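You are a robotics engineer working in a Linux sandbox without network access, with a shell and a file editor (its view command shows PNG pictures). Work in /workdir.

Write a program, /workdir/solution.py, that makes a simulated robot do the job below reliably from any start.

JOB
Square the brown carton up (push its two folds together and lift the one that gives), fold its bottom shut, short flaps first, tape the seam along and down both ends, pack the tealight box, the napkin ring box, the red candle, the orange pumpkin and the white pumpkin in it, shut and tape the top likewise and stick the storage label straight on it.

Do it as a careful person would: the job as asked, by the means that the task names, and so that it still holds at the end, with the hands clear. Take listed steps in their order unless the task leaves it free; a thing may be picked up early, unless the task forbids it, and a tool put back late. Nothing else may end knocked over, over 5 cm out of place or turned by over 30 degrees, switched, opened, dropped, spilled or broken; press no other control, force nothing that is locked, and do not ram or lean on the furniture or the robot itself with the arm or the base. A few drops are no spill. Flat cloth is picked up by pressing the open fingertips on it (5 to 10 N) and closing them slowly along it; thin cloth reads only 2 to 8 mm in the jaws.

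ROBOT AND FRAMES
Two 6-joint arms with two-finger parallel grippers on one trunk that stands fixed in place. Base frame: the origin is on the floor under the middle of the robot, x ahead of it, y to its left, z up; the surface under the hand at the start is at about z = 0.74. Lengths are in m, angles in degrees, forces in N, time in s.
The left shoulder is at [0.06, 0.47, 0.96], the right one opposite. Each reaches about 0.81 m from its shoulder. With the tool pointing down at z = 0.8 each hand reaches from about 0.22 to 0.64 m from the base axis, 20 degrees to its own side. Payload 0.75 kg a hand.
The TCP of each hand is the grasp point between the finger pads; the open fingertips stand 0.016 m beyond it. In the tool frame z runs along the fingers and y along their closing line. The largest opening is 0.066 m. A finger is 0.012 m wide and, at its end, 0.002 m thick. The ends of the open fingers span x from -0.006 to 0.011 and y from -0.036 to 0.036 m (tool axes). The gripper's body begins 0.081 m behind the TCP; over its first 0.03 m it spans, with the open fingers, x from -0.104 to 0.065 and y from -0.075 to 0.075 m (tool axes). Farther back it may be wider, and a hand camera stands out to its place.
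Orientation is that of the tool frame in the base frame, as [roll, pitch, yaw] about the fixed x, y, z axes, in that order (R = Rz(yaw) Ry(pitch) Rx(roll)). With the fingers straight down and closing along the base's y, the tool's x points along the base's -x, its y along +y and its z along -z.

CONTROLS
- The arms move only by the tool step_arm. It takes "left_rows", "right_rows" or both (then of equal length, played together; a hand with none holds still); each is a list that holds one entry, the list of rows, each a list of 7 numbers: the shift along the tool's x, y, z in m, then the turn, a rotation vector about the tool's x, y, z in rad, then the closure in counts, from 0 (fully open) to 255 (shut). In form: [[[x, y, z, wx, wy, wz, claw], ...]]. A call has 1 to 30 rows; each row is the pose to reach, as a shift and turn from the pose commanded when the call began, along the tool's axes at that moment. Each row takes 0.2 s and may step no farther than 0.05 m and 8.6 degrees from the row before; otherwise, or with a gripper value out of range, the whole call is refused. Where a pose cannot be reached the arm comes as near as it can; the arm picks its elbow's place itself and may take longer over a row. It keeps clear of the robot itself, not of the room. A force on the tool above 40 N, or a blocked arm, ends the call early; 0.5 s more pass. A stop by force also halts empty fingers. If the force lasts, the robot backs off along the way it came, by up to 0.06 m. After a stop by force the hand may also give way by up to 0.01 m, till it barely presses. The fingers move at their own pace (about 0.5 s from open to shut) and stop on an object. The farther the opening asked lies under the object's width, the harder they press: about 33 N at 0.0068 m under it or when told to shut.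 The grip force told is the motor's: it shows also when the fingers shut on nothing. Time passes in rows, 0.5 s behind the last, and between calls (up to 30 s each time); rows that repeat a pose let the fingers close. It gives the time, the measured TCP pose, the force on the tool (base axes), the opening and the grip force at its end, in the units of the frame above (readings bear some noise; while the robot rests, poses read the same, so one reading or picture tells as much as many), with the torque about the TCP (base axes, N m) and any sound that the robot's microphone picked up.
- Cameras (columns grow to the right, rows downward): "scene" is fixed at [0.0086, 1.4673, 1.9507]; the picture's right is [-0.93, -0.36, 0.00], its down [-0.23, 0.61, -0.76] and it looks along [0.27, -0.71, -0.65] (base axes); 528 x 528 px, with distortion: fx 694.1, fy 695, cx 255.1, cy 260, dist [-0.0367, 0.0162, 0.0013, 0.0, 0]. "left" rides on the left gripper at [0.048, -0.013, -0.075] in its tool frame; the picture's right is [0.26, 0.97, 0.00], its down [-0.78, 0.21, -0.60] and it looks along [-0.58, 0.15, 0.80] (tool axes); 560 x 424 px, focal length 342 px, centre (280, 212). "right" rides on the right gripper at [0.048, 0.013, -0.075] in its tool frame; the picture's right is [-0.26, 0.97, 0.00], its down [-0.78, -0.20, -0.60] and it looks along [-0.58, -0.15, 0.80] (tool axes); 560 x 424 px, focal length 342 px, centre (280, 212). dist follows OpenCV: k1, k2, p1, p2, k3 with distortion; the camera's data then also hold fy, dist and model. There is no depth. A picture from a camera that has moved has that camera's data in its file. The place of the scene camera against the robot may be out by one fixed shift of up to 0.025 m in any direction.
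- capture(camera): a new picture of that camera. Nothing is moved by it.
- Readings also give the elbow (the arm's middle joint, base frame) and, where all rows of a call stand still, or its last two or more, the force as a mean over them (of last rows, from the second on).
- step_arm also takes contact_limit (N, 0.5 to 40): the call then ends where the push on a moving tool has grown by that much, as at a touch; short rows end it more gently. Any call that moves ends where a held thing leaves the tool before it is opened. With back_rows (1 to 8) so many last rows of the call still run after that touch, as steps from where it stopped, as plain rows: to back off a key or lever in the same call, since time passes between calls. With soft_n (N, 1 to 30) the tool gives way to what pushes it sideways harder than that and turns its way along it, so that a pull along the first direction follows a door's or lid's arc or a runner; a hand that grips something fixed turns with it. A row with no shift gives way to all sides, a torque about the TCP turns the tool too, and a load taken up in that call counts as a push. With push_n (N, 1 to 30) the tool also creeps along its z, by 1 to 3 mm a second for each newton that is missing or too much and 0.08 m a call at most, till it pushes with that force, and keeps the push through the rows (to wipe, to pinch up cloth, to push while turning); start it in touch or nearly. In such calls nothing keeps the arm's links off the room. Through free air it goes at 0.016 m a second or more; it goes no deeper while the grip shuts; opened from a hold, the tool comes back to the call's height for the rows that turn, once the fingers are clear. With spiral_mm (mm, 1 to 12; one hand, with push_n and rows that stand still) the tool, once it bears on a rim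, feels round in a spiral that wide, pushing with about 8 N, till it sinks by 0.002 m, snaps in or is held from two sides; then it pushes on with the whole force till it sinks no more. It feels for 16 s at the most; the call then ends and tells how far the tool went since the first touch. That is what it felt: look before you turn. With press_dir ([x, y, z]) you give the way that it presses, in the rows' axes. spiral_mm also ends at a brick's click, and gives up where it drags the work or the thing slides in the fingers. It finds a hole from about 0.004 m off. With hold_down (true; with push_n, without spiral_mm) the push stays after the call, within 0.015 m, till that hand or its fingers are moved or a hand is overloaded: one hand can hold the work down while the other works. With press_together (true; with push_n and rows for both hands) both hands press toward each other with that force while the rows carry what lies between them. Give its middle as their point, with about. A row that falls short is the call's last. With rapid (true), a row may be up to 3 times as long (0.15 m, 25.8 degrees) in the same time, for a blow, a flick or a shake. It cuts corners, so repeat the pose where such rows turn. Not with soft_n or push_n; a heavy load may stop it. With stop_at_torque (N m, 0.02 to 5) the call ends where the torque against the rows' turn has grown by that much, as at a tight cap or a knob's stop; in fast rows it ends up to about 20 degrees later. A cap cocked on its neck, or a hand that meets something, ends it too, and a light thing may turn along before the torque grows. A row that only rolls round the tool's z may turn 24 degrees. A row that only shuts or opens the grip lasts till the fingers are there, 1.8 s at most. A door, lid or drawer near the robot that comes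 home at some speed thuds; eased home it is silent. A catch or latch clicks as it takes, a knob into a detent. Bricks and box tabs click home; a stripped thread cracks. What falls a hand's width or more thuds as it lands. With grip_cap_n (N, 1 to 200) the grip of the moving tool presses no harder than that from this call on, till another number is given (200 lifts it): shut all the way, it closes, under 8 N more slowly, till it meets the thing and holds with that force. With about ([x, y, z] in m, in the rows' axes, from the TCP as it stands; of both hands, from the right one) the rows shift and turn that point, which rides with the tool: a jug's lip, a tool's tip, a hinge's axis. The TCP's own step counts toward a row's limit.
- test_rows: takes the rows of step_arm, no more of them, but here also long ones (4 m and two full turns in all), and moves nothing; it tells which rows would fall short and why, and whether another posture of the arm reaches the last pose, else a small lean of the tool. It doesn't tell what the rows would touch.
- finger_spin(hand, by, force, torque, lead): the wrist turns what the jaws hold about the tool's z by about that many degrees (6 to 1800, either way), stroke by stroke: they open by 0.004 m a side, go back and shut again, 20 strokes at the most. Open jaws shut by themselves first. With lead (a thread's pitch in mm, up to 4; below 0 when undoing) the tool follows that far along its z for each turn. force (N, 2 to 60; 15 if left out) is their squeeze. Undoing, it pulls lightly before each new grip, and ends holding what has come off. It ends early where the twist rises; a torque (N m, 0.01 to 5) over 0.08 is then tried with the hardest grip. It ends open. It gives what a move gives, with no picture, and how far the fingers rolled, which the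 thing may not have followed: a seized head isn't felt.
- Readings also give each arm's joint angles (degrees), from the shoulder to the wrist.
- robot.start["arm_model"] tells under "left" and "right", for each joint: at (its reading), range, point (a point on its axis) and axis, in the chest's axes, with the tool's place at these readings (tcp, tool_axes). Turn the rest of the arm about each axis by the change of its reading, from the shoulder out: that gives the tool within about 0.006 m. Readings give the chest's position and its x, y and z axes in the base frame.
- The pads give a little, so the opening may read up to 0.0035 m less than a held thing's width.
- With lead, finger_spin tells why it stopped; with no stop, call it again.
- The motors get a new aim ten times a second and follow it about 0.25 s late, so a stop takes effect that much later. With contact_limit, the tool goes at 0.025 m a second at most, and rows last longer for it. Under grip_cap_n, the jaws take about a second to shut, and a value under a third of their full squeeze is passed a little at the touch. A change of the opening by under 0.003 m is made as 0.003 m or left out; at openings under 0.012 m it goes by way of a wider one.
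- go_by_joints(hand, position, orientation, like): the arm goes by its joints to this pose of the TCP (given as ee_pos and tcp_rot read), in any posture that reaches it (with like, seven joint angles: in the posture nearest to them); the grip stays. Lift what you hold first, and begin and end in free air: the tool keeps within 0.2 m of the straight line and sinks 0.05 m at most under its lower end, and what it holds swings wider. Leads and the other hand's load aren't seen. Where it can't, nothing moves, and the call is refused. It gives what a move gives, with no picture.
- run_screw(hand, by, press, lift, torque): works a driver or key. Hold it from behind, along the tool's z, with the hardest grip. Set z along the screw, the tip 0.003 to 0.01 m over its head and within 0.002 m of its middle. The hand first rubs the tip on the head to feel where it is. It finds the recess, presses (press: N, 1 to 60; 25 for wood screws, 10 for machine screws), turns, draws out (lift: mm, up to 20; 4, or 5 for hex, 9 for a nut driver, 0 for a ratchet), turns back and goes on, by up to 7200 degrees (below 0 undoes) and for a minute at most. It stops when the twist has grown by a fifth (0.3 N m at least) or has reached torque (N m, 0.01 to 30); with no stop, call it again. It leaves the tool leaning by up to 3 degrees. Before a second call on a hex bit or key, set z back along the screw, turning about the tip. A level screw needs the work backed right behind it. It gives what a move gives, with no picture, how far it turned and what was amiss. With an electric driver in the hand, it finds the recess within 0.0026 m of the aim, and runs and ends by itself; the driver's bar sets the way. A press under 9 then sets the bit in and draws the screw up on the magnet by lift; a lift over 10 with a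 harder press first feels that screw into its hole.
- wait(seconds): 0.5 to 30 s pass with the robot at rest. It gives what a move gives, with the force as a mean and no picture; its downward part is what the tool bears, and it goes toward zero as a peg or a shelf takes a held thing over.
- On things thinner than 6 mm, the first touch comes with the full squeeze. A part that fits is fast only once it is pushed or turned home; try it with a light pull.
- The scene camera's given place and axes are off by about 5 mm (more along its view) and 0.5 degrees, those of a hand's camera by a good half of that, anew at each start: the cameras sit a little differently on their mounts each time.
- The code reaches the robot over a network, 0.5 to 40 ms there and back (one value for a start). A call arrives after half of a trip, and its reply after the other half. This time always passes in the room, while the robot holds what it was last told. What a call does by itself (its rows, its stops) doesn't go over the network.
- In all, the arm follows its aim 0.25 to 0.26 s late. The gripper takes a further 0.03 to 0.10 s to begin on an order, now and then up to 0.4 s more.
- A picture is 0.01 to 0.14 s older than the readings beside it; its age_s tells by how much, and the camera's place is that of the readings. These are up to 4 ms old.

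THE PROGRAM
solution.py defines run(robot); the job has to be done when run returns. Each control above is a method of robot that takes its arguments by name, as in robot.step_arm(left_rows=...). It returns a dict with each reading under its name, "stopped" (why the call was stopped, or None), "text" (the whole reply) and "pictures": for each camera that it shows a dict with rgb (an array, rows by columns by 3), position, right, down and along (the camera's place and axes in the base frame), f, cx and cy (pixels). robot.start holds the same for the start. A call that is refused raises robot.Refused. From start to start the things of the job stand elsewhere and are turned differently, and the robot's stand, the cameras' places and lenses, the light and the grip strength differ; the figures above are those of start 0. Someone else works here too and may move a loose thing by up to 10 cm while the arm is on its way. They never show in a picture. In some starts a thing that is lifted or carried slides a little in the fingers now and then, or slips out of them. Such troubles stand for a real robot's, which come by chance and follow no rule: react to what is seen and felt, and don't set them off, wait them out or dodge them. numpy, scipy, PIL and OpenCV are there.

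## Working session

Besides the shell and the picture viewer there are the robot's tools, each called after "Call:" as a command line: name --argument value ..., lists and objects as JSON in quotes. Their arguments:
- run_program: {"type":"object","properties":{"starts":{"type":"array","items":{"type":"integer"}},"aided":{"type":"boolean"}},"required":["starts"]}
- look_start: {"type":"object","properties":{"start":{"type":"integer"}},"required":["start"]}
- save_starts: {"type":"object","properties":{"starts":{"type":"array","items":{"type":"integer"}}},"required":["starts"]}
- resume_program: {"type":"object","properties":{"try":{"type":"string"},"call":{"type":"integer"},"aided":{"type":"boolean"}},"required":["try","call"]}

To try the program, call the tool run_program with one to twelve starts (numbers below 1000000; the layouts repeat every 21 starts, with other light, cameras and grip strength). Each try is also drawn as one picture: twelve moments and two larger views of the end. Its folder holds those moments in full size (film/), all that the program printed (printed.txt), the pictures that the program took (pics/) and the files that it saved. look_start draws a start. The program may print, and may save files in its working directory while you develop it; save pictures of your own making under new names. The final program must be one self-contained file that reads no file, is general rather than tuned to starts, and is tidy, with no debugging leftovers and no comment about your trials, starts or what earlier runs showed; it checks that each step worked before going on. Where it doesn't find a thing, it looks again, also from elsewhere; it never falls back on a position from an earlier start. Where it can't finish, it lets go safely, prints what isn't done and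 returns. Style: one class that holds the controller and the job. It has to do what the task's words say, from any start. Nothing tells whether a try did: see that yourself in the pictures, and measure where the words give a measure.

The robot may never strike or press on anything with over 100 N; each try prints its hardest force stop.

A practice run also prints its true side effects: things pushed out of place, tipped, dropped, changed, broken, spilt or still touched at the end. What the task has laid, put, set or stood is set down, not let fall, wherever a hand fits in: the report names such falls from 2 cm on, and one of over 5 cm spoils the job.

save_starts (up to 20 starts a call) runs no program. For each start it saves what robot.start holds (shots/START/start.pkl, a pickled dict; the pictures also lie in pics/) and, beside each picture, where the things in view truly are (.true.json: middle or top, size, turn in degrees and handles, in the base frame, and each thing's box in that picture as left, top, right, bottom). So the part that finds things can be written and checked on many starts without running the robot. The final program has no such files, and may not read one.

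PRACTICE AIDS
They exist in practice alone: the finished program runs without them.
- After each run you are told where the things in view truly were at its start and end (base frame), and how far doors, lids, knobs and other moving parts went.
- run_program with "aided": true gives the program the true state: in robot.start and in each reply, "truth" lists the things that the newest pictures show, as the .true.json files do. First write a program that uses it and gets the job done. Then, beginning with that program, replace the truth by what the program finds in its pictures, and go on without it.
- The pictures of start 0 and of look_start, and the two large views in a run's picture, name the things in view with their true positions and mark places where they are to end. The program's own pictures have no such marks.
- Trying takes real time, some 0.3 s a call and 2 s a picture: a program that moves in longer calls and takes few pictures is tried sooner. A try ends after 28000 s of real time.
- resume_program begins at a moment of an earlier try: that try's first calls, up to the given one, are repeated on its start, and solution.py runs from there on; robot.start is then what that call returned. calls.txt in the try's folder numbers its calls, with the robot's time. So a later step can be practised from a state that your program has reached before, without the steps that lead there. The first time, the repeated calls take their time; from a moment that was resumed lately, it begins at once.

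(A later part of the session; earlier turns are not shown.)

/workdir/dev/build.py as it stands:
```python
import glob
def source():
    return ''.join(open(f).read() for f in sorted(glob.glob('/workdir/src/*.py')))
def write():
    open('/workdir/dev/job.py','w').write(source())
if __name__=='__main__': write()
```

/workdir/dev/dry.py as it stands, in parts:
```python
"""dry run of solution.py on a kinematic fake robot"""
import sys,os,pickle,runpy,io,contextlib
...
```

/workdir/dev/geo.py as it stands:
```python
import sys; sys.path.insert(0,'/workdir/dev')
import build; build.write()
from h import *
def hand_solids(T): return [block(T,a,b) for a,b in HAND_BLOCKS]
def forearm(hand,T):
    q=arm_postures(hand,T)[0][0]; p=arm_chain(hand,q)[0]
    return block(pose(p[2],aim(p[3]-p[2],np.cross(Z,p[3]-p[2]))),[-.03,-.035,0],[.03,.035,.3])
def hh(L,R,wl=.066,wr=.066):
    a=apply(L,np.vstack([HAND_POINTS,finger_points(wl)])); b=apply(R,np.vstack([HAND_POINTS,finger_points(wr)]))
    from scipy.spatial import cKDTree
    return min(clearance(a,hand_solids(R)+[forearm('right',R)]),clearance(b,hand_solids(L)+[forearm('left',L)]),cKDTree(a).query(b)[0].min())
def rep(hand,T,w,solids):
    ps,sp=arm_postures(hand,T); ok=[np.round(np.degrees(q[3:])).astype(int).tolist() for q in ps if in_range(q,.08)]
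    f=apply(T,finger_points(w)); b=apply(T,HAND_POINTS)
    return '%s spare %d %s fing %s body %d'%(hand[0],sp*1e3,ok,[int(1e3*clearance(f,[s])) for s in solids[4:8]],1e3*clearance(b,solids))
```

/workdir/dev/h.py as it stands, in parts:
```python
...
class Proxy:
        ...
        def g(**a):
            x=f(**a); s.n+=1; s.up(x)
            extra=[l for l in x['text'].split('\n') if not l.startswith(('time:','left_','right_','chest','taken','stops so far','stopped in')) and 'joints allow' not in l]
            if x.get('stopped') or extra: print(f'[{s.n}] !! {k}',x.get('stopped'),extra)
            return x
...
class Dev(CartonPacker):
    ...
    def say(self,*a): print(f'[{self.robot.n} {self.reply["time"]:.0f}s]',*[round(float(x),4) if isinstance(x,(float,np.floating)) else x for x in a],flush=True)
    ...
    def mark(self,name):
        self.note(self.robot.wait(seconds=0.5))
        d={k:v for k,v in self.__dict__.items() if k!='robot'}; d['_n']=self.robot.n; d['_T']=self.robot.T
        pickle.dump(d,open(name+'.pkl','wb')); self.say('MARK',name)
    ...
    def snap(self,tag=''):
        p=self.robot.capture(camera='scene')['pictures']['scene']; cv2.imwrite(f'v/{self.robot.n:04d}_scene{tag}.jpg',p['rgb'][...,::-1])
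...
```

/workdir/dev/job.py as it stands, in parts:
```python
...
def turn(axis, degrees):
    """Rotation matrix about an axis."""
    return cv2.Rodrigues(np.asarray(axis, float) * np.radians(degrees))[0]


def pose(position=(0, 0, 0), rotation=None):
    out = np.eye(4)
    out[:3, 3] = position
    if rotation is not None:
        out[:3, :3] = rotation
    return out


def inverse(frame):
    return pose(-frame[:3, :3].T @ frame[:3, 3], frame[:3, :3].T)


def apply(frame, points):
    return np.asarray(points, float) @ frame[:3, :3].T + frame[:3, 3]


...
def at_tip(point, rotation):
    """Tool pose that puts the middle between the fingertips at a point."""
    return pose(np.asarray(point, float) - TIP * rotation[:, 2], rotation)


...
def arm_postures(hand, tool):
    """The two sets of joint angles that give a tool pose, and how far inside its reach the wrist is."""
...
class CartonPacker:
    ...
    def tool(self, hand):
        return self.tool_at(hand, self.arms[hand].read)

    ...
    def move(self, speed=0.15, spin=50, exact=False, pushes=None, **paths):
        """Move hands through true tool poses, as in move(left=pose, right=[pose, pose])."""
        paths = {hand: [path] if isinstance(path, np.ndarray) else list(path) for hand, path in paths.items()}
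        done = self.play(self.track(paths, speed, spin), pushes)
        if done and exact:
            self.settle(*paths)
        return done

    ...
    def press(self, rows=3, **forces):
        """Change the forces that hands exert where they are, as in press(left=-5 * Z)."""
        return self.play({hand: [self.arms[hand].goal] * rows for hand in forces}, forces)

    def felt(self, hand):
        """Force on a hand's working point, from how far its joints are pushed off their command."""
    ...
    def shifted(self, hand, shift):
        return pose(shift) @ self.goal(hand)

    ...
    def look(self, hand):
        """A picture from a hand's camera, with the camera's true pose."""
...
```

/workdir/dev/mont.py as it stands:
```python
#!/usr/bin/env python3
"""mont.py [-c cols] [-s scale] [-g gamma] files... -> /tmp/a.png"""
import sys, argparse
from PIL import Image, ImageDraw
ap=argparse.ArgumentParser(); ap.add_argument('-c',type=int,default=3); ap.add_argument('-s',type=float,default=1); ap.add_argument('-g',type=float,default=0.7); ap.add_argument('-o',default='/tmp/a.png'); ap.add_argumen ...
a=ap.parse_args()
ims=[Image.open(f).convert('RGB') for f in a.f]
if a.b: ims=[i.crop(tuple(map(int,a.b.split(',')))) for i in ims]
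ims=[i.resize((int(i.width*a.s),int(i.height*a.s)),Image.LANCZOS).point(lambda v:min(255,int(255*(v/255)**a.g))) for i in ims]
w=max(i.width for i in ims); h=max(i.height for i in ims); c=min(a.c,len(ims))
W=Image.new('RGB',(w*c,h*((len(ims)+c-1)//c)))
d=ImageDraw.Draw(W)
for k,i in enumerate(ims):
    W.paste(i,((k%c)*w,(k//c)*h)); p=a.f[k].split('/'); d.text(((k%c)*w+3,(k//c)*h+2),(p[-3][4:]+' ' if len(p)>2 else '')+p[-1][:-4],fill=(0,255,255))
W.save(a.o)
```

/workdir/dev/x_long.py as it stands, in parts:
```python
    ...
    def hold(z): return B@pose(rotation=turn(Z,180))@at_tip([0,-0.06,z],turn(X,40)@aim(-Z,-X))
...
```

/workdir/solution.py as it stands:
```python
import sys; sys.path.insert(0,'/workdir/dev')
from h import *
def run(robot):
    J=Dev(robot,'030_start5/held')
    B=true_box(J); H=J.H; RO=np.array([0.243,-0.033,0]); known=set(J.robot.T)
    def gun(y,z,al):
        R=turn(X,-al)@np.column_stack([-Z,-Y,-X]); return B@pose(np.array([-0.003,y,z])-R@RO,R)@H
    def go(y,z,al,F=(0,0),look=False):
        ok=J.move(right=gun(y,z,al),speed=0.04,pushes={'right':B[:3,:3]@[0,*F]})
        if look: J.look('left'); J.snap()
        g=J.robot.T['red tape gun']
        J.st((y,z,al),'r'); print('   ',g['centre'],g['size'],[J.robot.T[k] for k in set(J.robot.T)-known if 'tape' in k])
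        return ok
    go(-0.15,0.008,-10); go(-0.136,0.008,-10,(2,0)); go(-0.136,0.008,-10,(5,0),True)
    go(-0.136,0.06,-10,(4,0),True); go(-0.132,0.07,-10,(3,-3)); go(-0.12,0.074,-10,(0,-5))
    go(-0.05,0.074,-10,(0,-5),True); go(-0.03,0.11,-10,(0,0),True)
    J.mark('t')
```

```bash
cd /workdir
python3 dev/mont.py -c 4 -s 1.3 -b 60,100,400,424 -o /tmp/a1.png runs/031_start5/v/*left.jpg; python3 dev/mont.py -c 4 -s 2 -b 110,150,331,380 -o /tmp/a2.png runs/031_start5/v/*scene.jpg; python3 dev/mont.py -c 1 -g 1 /tmp/a1.png /tmp/a2.png
```

```text
(no output)
```

View /tmp/a.png

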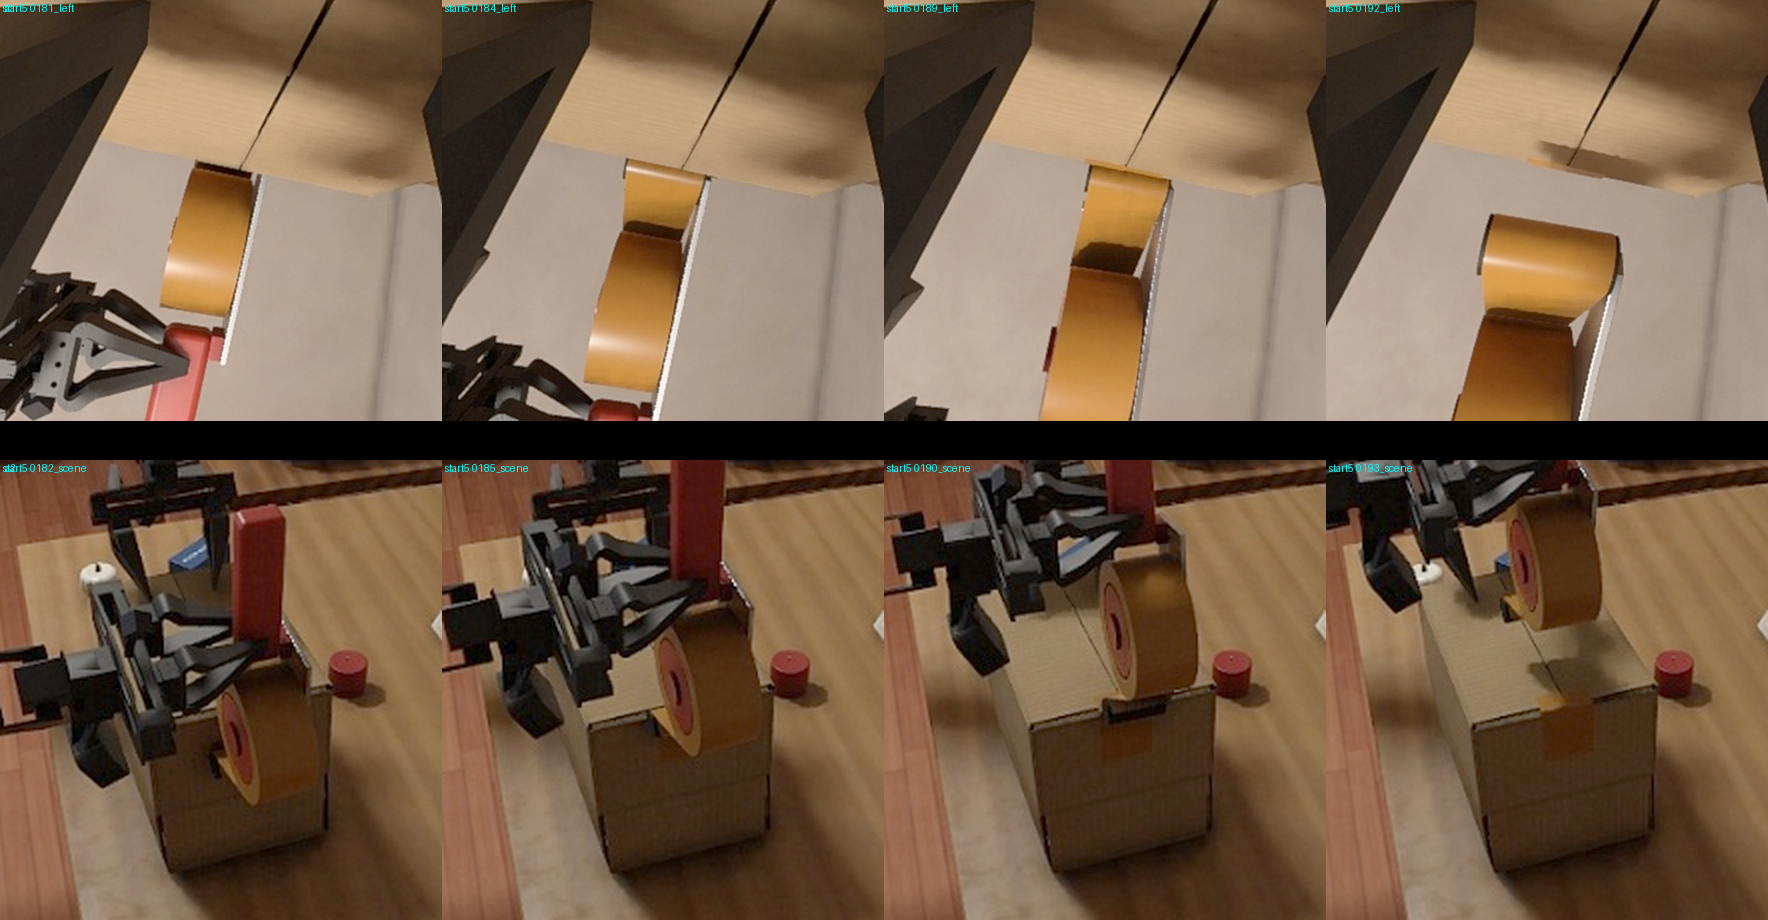

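```bash
cd /workdir && python3 - <<'EOF'
s=open('solution.py').read()
a=s.index("        g=J.robot")
s=s[:a]+'''        g=J.robot.T['red tape gun']; G=J.tool('right')@inverse(H); hd=np.array(g['handles'][0]); d=B[:3,:3].T@(np.array(g['centre'])-hd); d0=B[:3,:3].T@G[:3,:3]@[.0934,.017,0]
        lag=np.degrees(np.arctan2(d[1],-d[2])-np.arctan2(d0[1],-d0[2])); ro=apply(inverse(B),hd+[-.001,.005,0])+turn(X,lag)@B[:3,:3].T@G[:3,:3]@RO
        J.say((y,z,al,F),'roller',(ro*1e3).round(),'lag %.1f'%lag,J.felt('right').round(1),J.arms['right'].force,J.arms['right'].width,[J.robot.T[k]['now'] for k in ('front bottom flap','back bottom flap')],J.robot.T['brown carton']['centre'])
        return ok
    go(-0.145,0.008,-10); go(-0.136,0.008,-10)
    for f in (1,2,3): go(-0.136,0.008,-10,(f,0))
    go(-0.136,0.03,-10,(3,0)); go(-0.136,0.06,-5,(2,0)); go(-0.132,0.069,20,(1,0)); go(-0.12,0.071,40,(0,0))
    J.mark('edge')
    for y in (-0.1,-0.08,-0.06): go(y,0.071,40,(0,-1))
    J.look('left'); J.snap()
    for z in (0.075,0.08,0.085,0.09,0.1,0.11): go(-0.06,z,40,look=z in(0.085,0.11))
    J.press(left=0*Z); J.move(left=J.shifted('left',[0,0.03,0.05])); go(-0.06,0.11,40,look=True)
'''
open('solution.py','w').write(s)
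EOF
python3 dev/dry.py 2>&1 | tail -3; cat > /tmp/t.py <<'EOF'
import sys; sys.path.insert(0,'/workdir/dev')
from geo import *
B=pose([.437,-.026,.881],turn(Z,3)); H=pose([0.058,0,0.011],aim(-Z,Y)); RO=np.array([0.243,-0.033,0])
L=B@pose(rotation=turn(Z,180))@at_tip([0,-0.06,.06],turn(X,40)@aim(-Z,-X))
for y,al in ((-.12,40),(-.08,40),(-.06,40),(-.06,30),(-.06,20)):
    R=turn(X,-al)@np.column_stack([-Z,-Y,-X]); T=B@pose(np.array([-0.003,y,.07])-R@RO,R)@H
    print(y,al,hh(L,T),arm_postures('right',T)[1])
EOF
python3 /tmp/t.py
```

```text
dry ok 23
-0.12 40 0.013882579870535955 0.1409315553960266
-0.08 40 -0.012000000000000021 0.10631684028485494
-0.06 40 -0.02252593126880522 0.08871801471795682
-0.06 30 -6.245004513516506e-17 0.11030518219541952
-0.06 20 0.02636372333958615 0.13426983957084232
```

```bash
cd /workdir && sed -i 's/0.069,20,/0.069,10,/; s/0.071,40/0.071,22/g; s/z,40,look/z,22,look/; s/0.11,40,look/0.11,22,look/' solution.py && python3 dev/dry.py 2>&1 | tail -3
```

```text
dry ok 22
```

Call:
resume_program --try "030_start5" --call 177 --aided true

```text
start 5: the program ran to its end; ended at 265 s after 30 calls; force stops 0; side effects: tape gun is still touched; picture: runs/032_start5/film.png
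truly, at the start (base frame, m): brown carton middle [0.45, -0.015, 0.742], turned -90.0 degrees; tealight box middle [0.5, 0.196, 0.758], turned 86.0 degrees; brown carton inside top [0.4, -0.015, 0.828], turned -90.0 degrees; napkin ring box middle [0.525, 0.389, 0.76], turned -142.0 degrees; red candle middle [0.638, 0.074, 0.761], turned 150.0 degrees; orange pumpkin middle [0.412, 0.186, 0.762], turned -51.0 degrees; white pumpkin middle [0.377, 0.388, 0.762], turned 151.0 degrees; storage label middle [0.675, -0.44, 0.815], turned -90.0 degrees; brown carton back bottom flap middle [0.351, -0.185, 0.752], turned to 0.0 degrees (shut 90.0, open 0.0); brown carton front bottom flap middle [0.351, -0.015, 0.742], turned to 0.0 degrees (shut 90.0, open 0.0); brown carton right bottom flap middle [0.355, -0.22, 0.745], turned to -0.0 degrees (shut 90.0, open 0.0); brown carton left bottom flap middle [0.355, 0.02, 0.749], turned to 0.0 degrees (shut 90.0, open 0.0); brown carton back wall middle [0.45, -0.185, 0.752], turned to 178.0 degrees (shut 90.0, open 0.0); brown carton left wall middle [0.45, 0.02, 0.749], turned to 2.0 degrees (shut 90.0, open 0.0); brown carton right wall middle [0.45, -0.22, 0.745], turned to 2.0 degrees (shut 90.0, open 0.0); brown carton back top flap middle [0.549, -0.185, 0.752], turned to 0.0 degrees (shut 90.0, open 0.0)
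truly, at the end (base frame, m): brown carton middle [0.353, -0.022, 0.881], turned -87.0 degrees; brown carton inside top [0.44, -0.018, 0.931], turned -87.0 degrees; napkin ring box middle [0.525, 0.389, 0.76], turned -142.0 degrees; red candle middle [0.638, 0.074, 0.761], turned 150.0 degrees; white pumpkin middle [0.377, 0.388, 0.762], turned 151.0 degrees; storage label middle [0.675, -0.44, 0.815], turned -90.0 degrees; red tape gun middle [0.437, -0.084, 1.143], turned -84.0 degrees; brown carton left bottom flap middle [0.435, 0.058, 0.934], turned to 88.8 degrees (shut 90.0, open 0.0); brown carton front bottom flap middle [0.391, -0.02, 0.959], turned to 60.1 degrees (shut 90.0, open 0.0); brown carton back bottom flap middle [0.489, -0.02, 0.959], turned to 60.0 degrees (shut 90.0, open 0.0); brown carton left wall middle [0.434, 0.102, 0.881], turned to 88.5 degrees (shut 90.0, open 0.0); brown carton back wall middle [0.527, -0.018, 0.881], turned to 91.5 degrees (shut 90.0, open 0.0); brown carton right bottom flap middle [0.445, -0.099, 0.934], turned to 88.8 degrees (shut 90.0, open 0.0); brown carton left top flap middle [0.434, 0.102, 0.787], turned to 0.0 degrees (shut 90.0, open 0.0); brown carton right wall middle [0.446, -0.142, 0.881], turned to 88.5 degrees (shut 90.0, open 0.0); brown carton front top flap middle [0.354, -0.022, 0.783], turned to 1.3 degrees (shut 90.0, open 0.0)
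truly, parts that move: brown carton back bottom flap turns from 90 (shut) to 0 (open) degrees: 0 at the start, 0 to 90.3 on the way, 60 at the end; brown carton front bottom flap turns from 90 (shut) to 0 (open) degrees: 0 at the start, 0 to 90 on the way, 60.1 at the end; brown carton right bottom flap turns from 90 (shut) to 0 (open) degrees: -0 at the start, -0 to 90 on the way, 88.8 at the end; brown carton left bottom flap turns from 90 (shut) to 0 (open) degrees: 0 at the start, 0 to 90 on the way, 88.8 at the end; brown carton back wall turns from 90 (shut) to 0 (open) degrees: 178 at the start, 91.5 to 178 on the way, 91.5 at the end; brown carton left wall turns from 90 (shut) to 0 (open) degrees: 2 at the start, 2 to 88.5 on the way, 88.5 at the end; brown carton right wall turns from 90 (shut) to 0 (open) degrees: 2 at the start, 2 to 88.5 on the way, 88.5 at the end; brown carton back top flap turns from 90 (shut) to 0 (open) degrees: 0 at the start, -2 to 0 on the way, -0.4 at the end
[  -8. -133.    3.] lag -0.3 [ 2.2  1.  -2.9] [-2.4 -3.8 -3. ] 0.0217 [89.9, 90.3] [0.351, -0.034, 0.881]
[181 246s] (-0.136, 0.008, -10, (2, 0)) roller [  -9. -135.   -0.] lag -0.7 [ 0.9 -0.8 -1.4] [-1.9 -5.7 -1.9] 0.0217 [89.9, 90.3] [0.351, -0.034, 0.881]
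[182 246s] (-0.136, 0.008, -10, (3, 0)) roller [  -9. -134.   -0.] lag -0.5 [ 1.1 -1.8 -1.6] [-1.8 -5.6 -3.6] 0.0217 [89.9, 90.3] [0.351, -0.034, 0.881]
[183 247s] (-0.136, 0.03, -10, (3, 0)) roller [ -10. -137.   20.] lag -1.5 [ 1.5 -1.5 -1.1] [ 1.1 -2.2 -9.8] 0.0217 [89.9, 90.3] [0.351, -0.034, 0.881]
[184 249s] (-0.136, 0.06, -5, (2, 0)) roller [ -11. -129.   54.] lag -1.0 [ 2.   0.4 -1.7] [ 1.2  0.2 -7.1] 0.0217 [90.0, 90.3] [0.351, -0.034, 0.881]
[185 251s] (-0.132, 0.069, 10, (1, 0)) roller [  -9. -128.   63.] lag -1.1 [ 1.7  1.1 -0.9] [-2.3 -4.8 -4.7] 0.0217 [90.0, 90.3] [0.351, -0.034, 0.881]
[186 253s] (-0.12, 0.071, 22, (0, 0)) roller [  -4. -125.   66.] lag -1.0 [ 1.8  1.  -0.4] [-1.3 -5.8 -4.7] 0.0217 [90.0, 90.3] [0.351, -0.034, 0.881]
[187 254s] MARK edge
[188 255s] (-0.1, 0.071, 22, (0, -1)) roller [  -6. -104.   64.] lag -1.2 [ 1.6  1.2 -0.5] [-1.8 -6.  -4.4] 0.0217 [90.0, 90.3] [0.351, -0.034, 0.881]
[189 256s] (-0.08, 0.071, 22, (0, -1)) roller [ -5. -82.  64.] lag -0.8 [ 0.8  0.6 -1.2] [-2.  -6.3 -3.9] 0.0217 [90.0, 90.3] [0.351, -0.034, 0.881]
[190 257s] (-0.06, 0.071, 22, (0, -1)) roller [ -6. -63.  64.] lag -1.1 [ 0.7  0.7 -1.1] [-3.1 -6.1 -5.4] 0.0217 [90.0, 90.3] [0.351, -0.034, 0.881]
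[193 258s] (-0.06, 0.075, 22, (0, 0)) roller [ -5. -64.  68.] lag -1.2 [ 0.9  0.8 -0.6] [ 1.2  1.2 -7. ] 0.0217 [90.0, 90.3] [0.351, -0.034, 0.881]
[194 259s] (-0.06, 0.08, 22, (0, 0)) roller [ -5. -64.  74.] lag -1.1 [0.9 0.8 0.2] [ 0.9  1.7 -7.4] 0.0217 [90.0, 90.3] [0.351, -0.034, 0.881]
[197 260s] (-0.06, 0.085, 22, (0, 0)) roller [ -4. -64.  78.] lag -1.0 [1.2 1.1 0.6] [-0.5  2.3 -7.3] 0.0217 [90.0, 90.3] [0.351, -0.034, 0.881]
[198 260s] (-0.06, 0.09, 22, (0, 0)) roller [ -4. -62.  84.] lag -0.6 [1.1 1.  0.4] [ 0.4  2.  -7.6] 0.0217 [90.0, 90.3] [0.351, -0.034, 0.881]
[199 261s] (-0.06, 0.1, 22, (0, 0)) roller [ -5. -66.  94.] lag -1.5 [1.4 1.3 0.8] [ 0.9  2.6 -8.2] 0.0217 [90.0, 90.3] [0.351, -0.034, 0.881]
[202 262s] (-0.06, 0.11, 22, (0, 0)) roller [ -5. -66. 104.] lag -1.5 [1.8 1.6 1.3] [ 1.1  2.6 -7.7] 0.0217 [90.0, 90.3] [0.351, -0.034, 0.881]
[207 265s] (-0.06, 0.11, 22, (0, 0)) roller [ -4. -64. 105.] lag -1.2 [1.7 1.5 1.4] [ 0.4  3.7 -6.1] 0.0217 [60.1, 60.0] [0.353, -0.022, 0.881]
```

```bash
cd /workdir && head -12 runs/032_start5/printed.txt;  python3 dev/mont.py -c 4 -s 1.3 -b 60,100,400,424 -o /tmp/a1.png runs/032_start5/v/*left.jpg; python3 dev/mont.py -c 4 -s 2 -b 110,150,331,380 -o /tmp/a2.png runs/032_start5/v/*scene.jpg; python3 dev/mont.py -c 1 -g 1 /tmp/a1.png /tmp/a2.png
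```

```text
resumed 177 241.7 241.7
[178 243s] (-0.145, 0.008, -10, (0, 0)) roller [  -6. -148.    2.] lag -0.7 [ 3.   1.8 -3.7] [ 0.4  0.8 -1. ] 0.0217 [89.9, 90.3] [0.351, -0.034, 0.881]
[179 244s] (-0.136, 0.008, -10, (0, 0)) roller [  -7. -138.    2.] lag -0.6 [ 2.8  1.8 -3.5] [-1.9 -4.1 -3.9] 0.0217 [89.9, 90.3] [0.351, -0.034, 0.881]
[180 245s] (-0.136, 0.008, -10, (1, 0)) roller [  -8. -133.    3.] lag -0.3 [ 2.2  1.  -2.9] [-2.4 -3.8 -3. ] 0.0217 [89.9, 90.3] [0.351, -0.034, 0.881]
[181 246s] (-0.136, 0.008, -10, (2, 0)) roller [  -9. -135.   -0.] lag -0.7 [ 0.9 -0.8 -1.4] [-1.9 -5.7 -1.9] 0.0217 [89.9, 90.3] [0.351, -0.034, 0.881]
[182 246s] (-0.136, 0.008, -10, (3, 0)) roller [  -9. -134.   -0.] lag -0.5 [ 1.1 -1.8 -1.6] [-1.8 -5.6 -3.6] 0.0217 [89.9, 90.3] [0.351, -0.034, 0.881]
[183 247s] (-0.136, 0.03, -10, (3, 0)) roller [ -10. -137.   20.] lag -1.5 [ 1.5 -1.5 -1.1] [ 1.1 -2.2 -9.8] 0.0217 [89.9, 90.3] [0.351, -0.034, 0.881]
[184 249s] (-0.136, 0.06, -5, (2, 0)) roller [ -11. -129.   54.] lag -1.0 [ 2.   0.4 -1.7] [ 1.2  0.2 -7.1] 0.0217 [90.0, 90.3] [0.351, -0.034, 0.881]
[185 251s] (-0.132, 0.069, 10, (1, 0)) roller [  -9. -128.   63.] lag -1.1 [ 1.7  1.1 -0.9] [-2.3 -4.8 -4.7] 0.0217 [90.0, 90.3] [0.351, -0.034, 0.881]
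[186 253s] (-0.12, 0.071, 22, (0, 0)) roller [  -4. -125.   66.] lag -1.0 [ 1.8  1.  -0.4] [-1.3 -5.8 -4.7] 0.0217 [90.0, 90.3] [0.351, -0.034, 0.881]
[187 254s] MARK edge
[188 255s] (-0.1, 0.071, 22, (0, -1)) roller [  -6. -104.   64.] lag -1.2 [ 1.6  1.2 -0.5] [-1.8 -6.  -4.4] 0.0217 [90.0, 90.3] [0.351, -0.034, 0.881]
```

View /tmp/a.png

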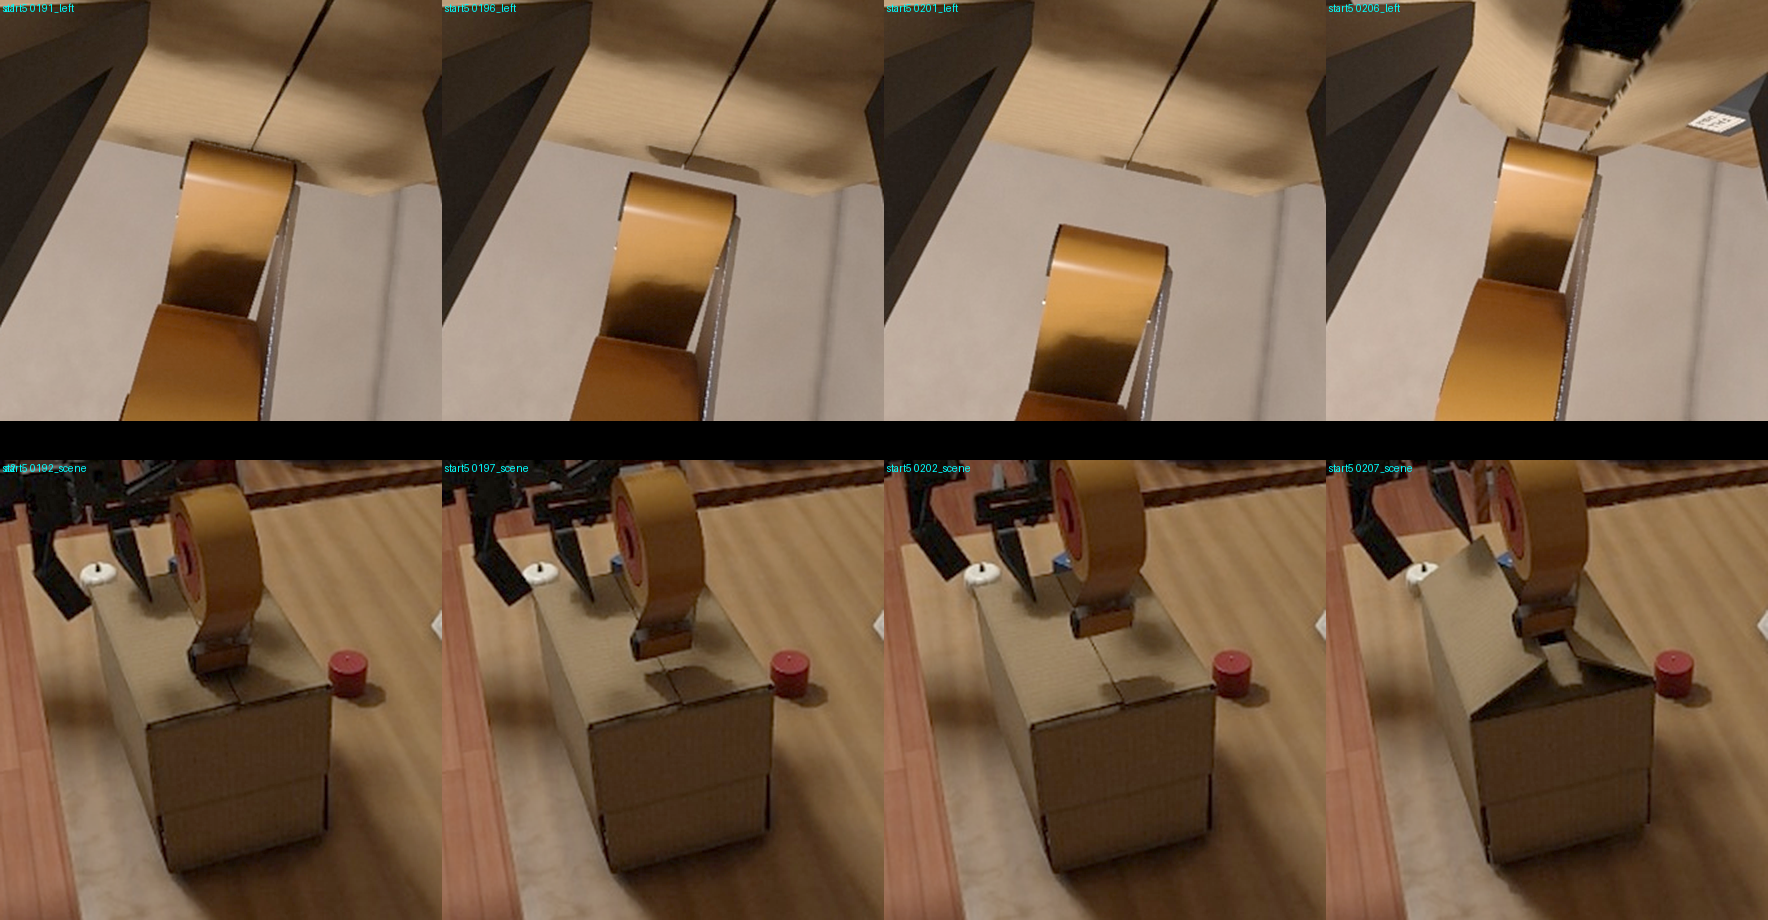

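```bash
cd /workdir && sed -i 's/for f in (1,2,3)/for f in (3,4,5,6)/; s/go(-0.136,0.03,-10,(3,0))/go(-0.136,0.008,-10,(2,0)); go(-0.136,0.03,-10,(2,0))/; s/go(-0.145,0.008,-10); go(-0.136,0.008,-10)/go(-0.136,0.008,-10)/; s/J.arms\[.right.\].force,//' solution.py && python3 dev/dry.py 2>&1 | tail -3; cat > dev/tv.sh <<'EOF'
python3 dev/mont.py -c 4 -s ${S:-1.6} -b ${B:-110,150,331,380} runs/$1/v/*scene.jpg
EOF
```

```text
dry ok 23
```

Call:
resume_program --try "030_start5" --call 177 --aided true

```text
start 5: the program ran to its end; ended at 266 s after 31 calls; force stops 0; side effects: tape gun is still touched; picture: runs/033_start5/film.png
truly, at the start (base frame, m): brown carton middle [0.45, -0.015, 0.742], turned -90.0 degrees; tealight box middle [0.5, 0.196, 0.758], turned 86.0 degrees; brown carton inside top [0.4, -0.015, 0.828], turned -90.0 degrees; napkin ring box middle [0.525, 0.389, 0.76], turned -142.0 degrees; red candle middle [0.638, 0.074, 0.761], turned 150.0 degrees; orange pumpkin middle [0.412, 0.186, 0.762], turned -51.0 degrees; white pumpkin middle [0.377, 0.388, 0.762], turned 151.0 degrees; storage label middle [0.675, -0.44, 0.815], turned -90.0 degrees; brown carton back bottom flap middle [0.351, -0.185, 0.752], turned to 0.0 degrees (shut 90.0, open 0.0); brown carton front bottom flap middle [0.351, -0.015, 0.742], turned to 0.0 degrees (shut 90.0, open 0.0); brown carton right bottom flap middle [0.355, -0.22, 0.745], turned to -0.0 degrees (shut 90.0, open 0.0); brown carton left bottom flap middle [0.355, 0.02, 0.749], turned to 0.0 degrees (shut 90.0, open 0.0); brown carton back wall middle [0.45, -0.185, 0.752], turned to 178.0 degrees (shut 90.0, open 0.0); brown carton left wall middle [0.45, 0.02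, 0.749], turned to 2.0 degrees (shut 90.0, open 0.0); brown carton right wall middle [0.45, -0.22, 0.745], turned to 2.0 degrees (shut 90.0, open 0.0); brown carton back top flap middle [0.549, -0.185, 0.752], turned to 0.0 degrees (shut 90.0, open 0.0)
truly, at the end (base frame, m): brown carton middle [0.354, -0.023, 0.881], turned -87.0 degrees; brown carton inside top [0.44, -0.018, 0.931], turned -87.0 degrees; napkin ring box middle [0.525, 0.389, 0.76], turned -142.0 degrees; red candle middle [0.638, 0.074, 0.761], turned 150.0 degrees; white pumpkin middle [0.377, 0.388, 0.762], turned 151.0 degrees; storage label middle [0.675, -0.44, 0.815], turned -90.0 degrees; red tape gun middle [0.438, -0.084, 1.142], turned -84.0 degrees; brown carton left bottom flap middle [0.436, 0.058, 0.934], turned to 88.8 degrees (shut 90.0, open 0.0); brown carton front bottom flap middle [0.391, -0.021, 0.958], turned to 60.6 degrees (shut 90.0, open 0.0); brown carton back bottom flap middle [0.49, -0.02, 0.958], turned to 60.9 degrees (shut 90.0, open 0.0); brown carton left wall middle [0.435, 0.101, 0.881], turned to 88.5 degrees (shut 90.0, open 0.0); brown carton back wall middle [0.527, -0.018, 0.881], turned to 91.5 degrees (shut 90.0, open 0.0); brown carton right bottom flap middle [0.446, -0.099, 0.934], turned to 88.8 degrees (shut 90.0, open 0.0); brown carton left top flap middle [0.435, 0.101, 0.787], turned to 0.0 degrees (shut 90.0, open 0.0); brown carton right wall middle [0.447, -0.142, 0.881], turned to 88.5 degrees (shut 90.0, open 0.0); brown carton front top flap middle [0.355, -0.023, 0.783], turned to 1.4 degrees (shut 90.0, open 0.0)
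truly, parts that move: brown carton back bottom flap turns from 90 (shut) to 0 (open) degrees: 0 at the start, 0 to 90.3 on the way, 60.9 at the end; brown carton front bottom flap turns from 90 (shut) to 0 (open) degrees: 0 at the start, 0 to 90.2 on the way, 60.6 at the end; brown carton right bottom flap turns from 90 (shut) to 0 (open) degrees: -0 at the start, -0 to 90 on the way, 88.8 at the end; brown carton left bottom flap turns from 90 (shut) to 0 (open) degrees: 0 at the start, 0 to 90 on the way, 88.8 at the end; brown carton back wall turns from 90 (shut) to 0 (open) degrees: 178 at the start, 91.5 to 178 on the way, 91.5 at the end; brown carton left wall turns from 90 (shut) to 0 (open) degrees: 2 at the start, 2 to 88.5 on the way, 88.5 at the end; brown carton right wall turns from 90 (shut) to 0 (open) degrees: 2 at the start, 2 to 88.5 on the way, 88.5 at the end; brown carton back top flap turns from 90 (shut) to 0 (open) degrees: 0 at the start, -2 to 0.5 on the way, 0.5 at the end
034, 0.881]
[180] !! step_arm None ['heard: rip']
[180 245s] (-0.136, 0.008, -10, (4, 0)) roller [ -10. -135.    0.] lag -1.6 [ 1.7 -2.2 -3.3] 0.0217 [89.9, 90.3] [0.351, -0.034, 0.881]
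[181 246s] (-0.136, 0.008, -10, (5, 0)) roller [ -13. -135.   -2.] lag -2.8 [-0.9 -4.3 -1.2] 0.0221 [89.9, 90.3] [0.351, -0.034, 0.881]
[182 246s] (-0.136, 0.008, -10, (6, 0)) roller [ -17. -136.   -4.] lag -5.1 [-2.  -5.3  0.1] 0.0225 [89.9, 90.3] [0.351, -0.034, 0.881]
[183 247s] (-0.136, 0.008, -10, (2, 0)) roller [ -13. -136.   -3.] lag -4.4 [ 1.   0.5 -2. ] 0.0223 [90.0, 90.3] [0.351, -0.034, 0.881]
[184 248s] (-0.136, 0.03, -10, (2, 0)) roller [ -13. -137.   18.] lag -3.8 [ 0.9  0.1 -0.6] 0.0223 [90.0, 90.3] [0.351, -0.034, 0.881]
[185 250s] (-0.136, 0.06, -5, (2, 0)) roller [ -12. -132.   53.] lag -2.4 [ 1.7  0.4 -1.2] 0.022 [90.0, 90.3] [0.351, -0.034, 0.881]
[186 252s] (-0.132, 0.069, 10, (1, 0)) roller [  -8. -130.   62.] lag -1.7 [ 2.3  1.3 -1.3] 0.0217 [90.0, 90.3] [0.351, -0.034, 0.881]
[187 254s] (-0.12, 0.071, 22, (0, 0)) roller [  -5. -127.   64.] lag -1.6 [ 1.7  1.1 -0.5] 0.0217 [90.0, 90.3] [0.351, -0.034, 0.881]
[188 255s] MARK edge
[189 256s] (-0.1, 0.071, 22, (0, -1)) roller [  -5. -103.   63.] lag -1.1 [ 1.1  0.7 -1. ] 0.0217 [90.1, 90.3] [0.351, -0.034, 0.881]
[190 257s] (-0.08, 0.071, 22, (0, -1)) roller [ -6. -83.  63.] lag -0.9 [ 0.9  0.7 -1.4] 0.0217 [90.1, 90.3] [0.351, -0.034, 0.881]
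[191 258s] (-0.06, 0.071, 22, (0, -1)) roller [ -6. -64.  63.] lag -0.9 [ 1.1  0.8 -0.6] 0.0217 [90.2, 90.3] [0.351, -0.034, 0.881]
[194 259s] (-0.06, 0.075, 22, (0, 0)) roller [ -5. -63.  67.] lag -0.8 [ 0.8  0.6 -1.3] 0.0217 [90.2, 90.3] [0.351, -0.034, 0.881]
[195 260s] (-0.06, 0.08, 22, (0, 0)) roller [ -5. -64.  72.] lag -1.4 [ 0.8  0.6 -1.3] 0.0217 [90.2, 90.3] [0.351, -0.034, 0.881]
[196] !! step_arm None ['heard: snap']
[198 260s] (-0.06, 0.085, 22, (0, 0)) roller [ -5. -63.  78.] lag -0.9 [ 0.8  0.6 -1.2] 0.0217 [90.2, 90.3] [0.351, -0.034, 0.881]
[199 261s] (-0.06, 0.09, 22, (0, 0)) roller [ -5. -63.  82.] lag -0.9 [ 0.9  0.7 -1.1] 0.0217 [90.2, 90.3] [0.351, -0.034, 0.881]
[200 262s] (-0.06, 0.1, 22, (0, 0)) roller [ -5. -64.  92.] lag -1.4 [ 1.5  1.2 -0.5] 0.0217 [90.2, 90.3] [0.351, -0.034, 0.881]
[203 263s] (-0.06, 0.11, 22, (0, 0)) roller [ -6. -63. 102.] lag -1.0 [ 1.5  1.3 -0.2] 0.0217 [90.2, 90.3] [0.351, -0.034, 0.881]
[208 266s] (-0.06, 0.11, 22, (0, 0)) roller [ -5. -63. 104.] lag -1.0 [ 1.3  1.2 -0.2] 0.0217 [60.6, 60.9] [0.354, -0.023, 0.881]
```

```bash
cd /workdir && head -12 runs/033_start5/printed.txt; sh dev/tv.sh 033_start5
```

```text
resumed 177 241.7 241.7
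[178 243s] (-0.136, 0.008, -10, (0, 0)) roller [  -7. -138.    2.] lag -0.5 [ 3.3  1.9 -3.9] 0.0217 [89.9, 90.3] [0.351, -0.034, 0.881]
[179 244s] (-0.136, 0.008, -10, (3, 0)) roller [  -8. -135.    2.] lag -0.9 [ 2.1 -1.3 -2.7] 0.0217 [89.9, 90.3] [0.351, -0.034, 0.881]
[180] !! step_arm None ['heard: rip']
[180 245s] (-0.136, 0.008, -10, (4, 0)) roller [ -10. -135.    0.] lag -1.6 [ 1.7 -2.2 -3.3] 0.0217 [89.9, 90.3] [0.351, -0.034, 0.881]
[181 246s] (-0.136, 0.008, -10, (5, 0)) roller [ -13. -135.   -2.] lag -2.8 [-0.9 -4.3 -1.2] 0.0221 [89.9, 90.3] [0.351, -0.034, 0.881]
[182 246s] (-0.136, 0.008, -10, (6, 0)) roller [ -17. -136.   -4.] lag -5.1 [-2.  -5.3  0.1] 0.0225 [89.9, 90.3] [0.351, -0.034, 0.881]
[183 247s] (-0.136, 0.008, -10, (2, 0)) roller [ -13. -136.   -3.] lag -4.4 [ 1.   0.5 -2. ] 0.0223 [90.0, 90.3] [0.351, -0.034, 0.881]
[184 248s] (-0.136, 0.03, -10, (2, 0)) roller [ -13. -137.   18.] lag -3.8 [ 0.9  0.1 -0.6] 0.0223 [90.0, 90.3] [0.351, -0.034, 0.881]
[185 250s] (-0.136, 0.06, -5, (2, 0)) roller [ -12. -132.   53.] lag -2.4 [ 1.7  0.4 -1.2] 0.022 [90.0, 90.3] [0.351, -0.034, 0.881]
[186 252s] (-0.132, 0.069, 10, (1, 0)) roller [  -8. -130.   62.] lag -1.7 [ 2.3  1.3 -1.3] 0.0217 [90.0, 90.3] [0.351, -0.034, 0.881]
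[187 254s] (-0.12, 0.071, 22, (0, 0)) roller [  -5. -127.   64.] lag -1.6 [ 1.7  1.1 -0.5] 0.0217 [90.0, 90.3] [0.351, -0.034, 0.881]
```

View /tmp/a.png

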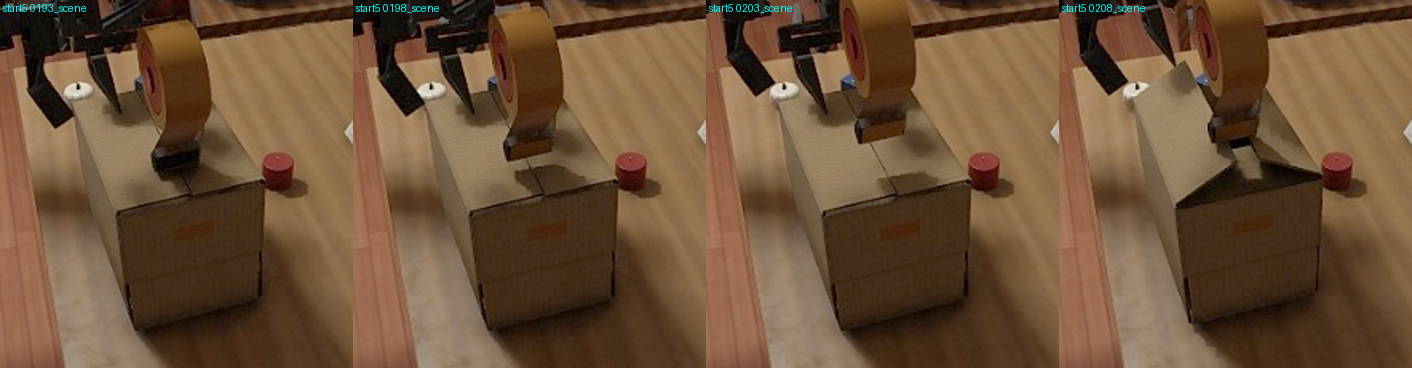

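```bash
cd /workdir
python3 - <<'EOF'
s=open('solution.py').read()
a=s.index("    go(-0.136,0.008,-10)")
s=s[:a]+'''    go(-0.16,0.08,-10); go(-0.11,0.09,-65); go(-0.11,0.075,-65); go(-0.11,0.072,-65,(0,-3)); go(-0.11,0.072,-65,(0,-6)); go(-0.11,0.072,-65,(0,-9),True)
    go(-0.11,0.1,-65); go(-0.03,0.09,10); go(-0.03,0.073,10)
    for f in (2,4,6): go(-0.03,0.07,10,(0,-f))
    go(-0.05,0.07,10,(0,-6)); go(-0.07,0.07,10,(0,-6),True); go(-0.05,0.07,10,(0,-6)); go(-0.02,0.07,10,(0,-6)); go(-0.02,0.07,10,(0,-15)); go(-0.05,0.07,10,(0,-15))
    go(-0.05,0.09,10); go(-0.1,0.13,0,look=True)
    J.press(left=0*Z); J.move(left=J.shifted('left',[0,0.0,0.05])); go(-0.1,0.13,0,look=True)
'''
s=s.replace("RO=np.array([0.243,-0.033,0])","RO=np.array([0.243,-0.033,0]); R2=np.array([0.236,-0.033,0])").replace("G[:3,:3]@RO","G[:3,:3]@R2").replace(",J.robot.T['brown carton']['centre']","")
open('solution.py','w').write(s)
EOF
python3 dev/dry.py 2>&1 | tail -3
```

```text
dry ok 35
```

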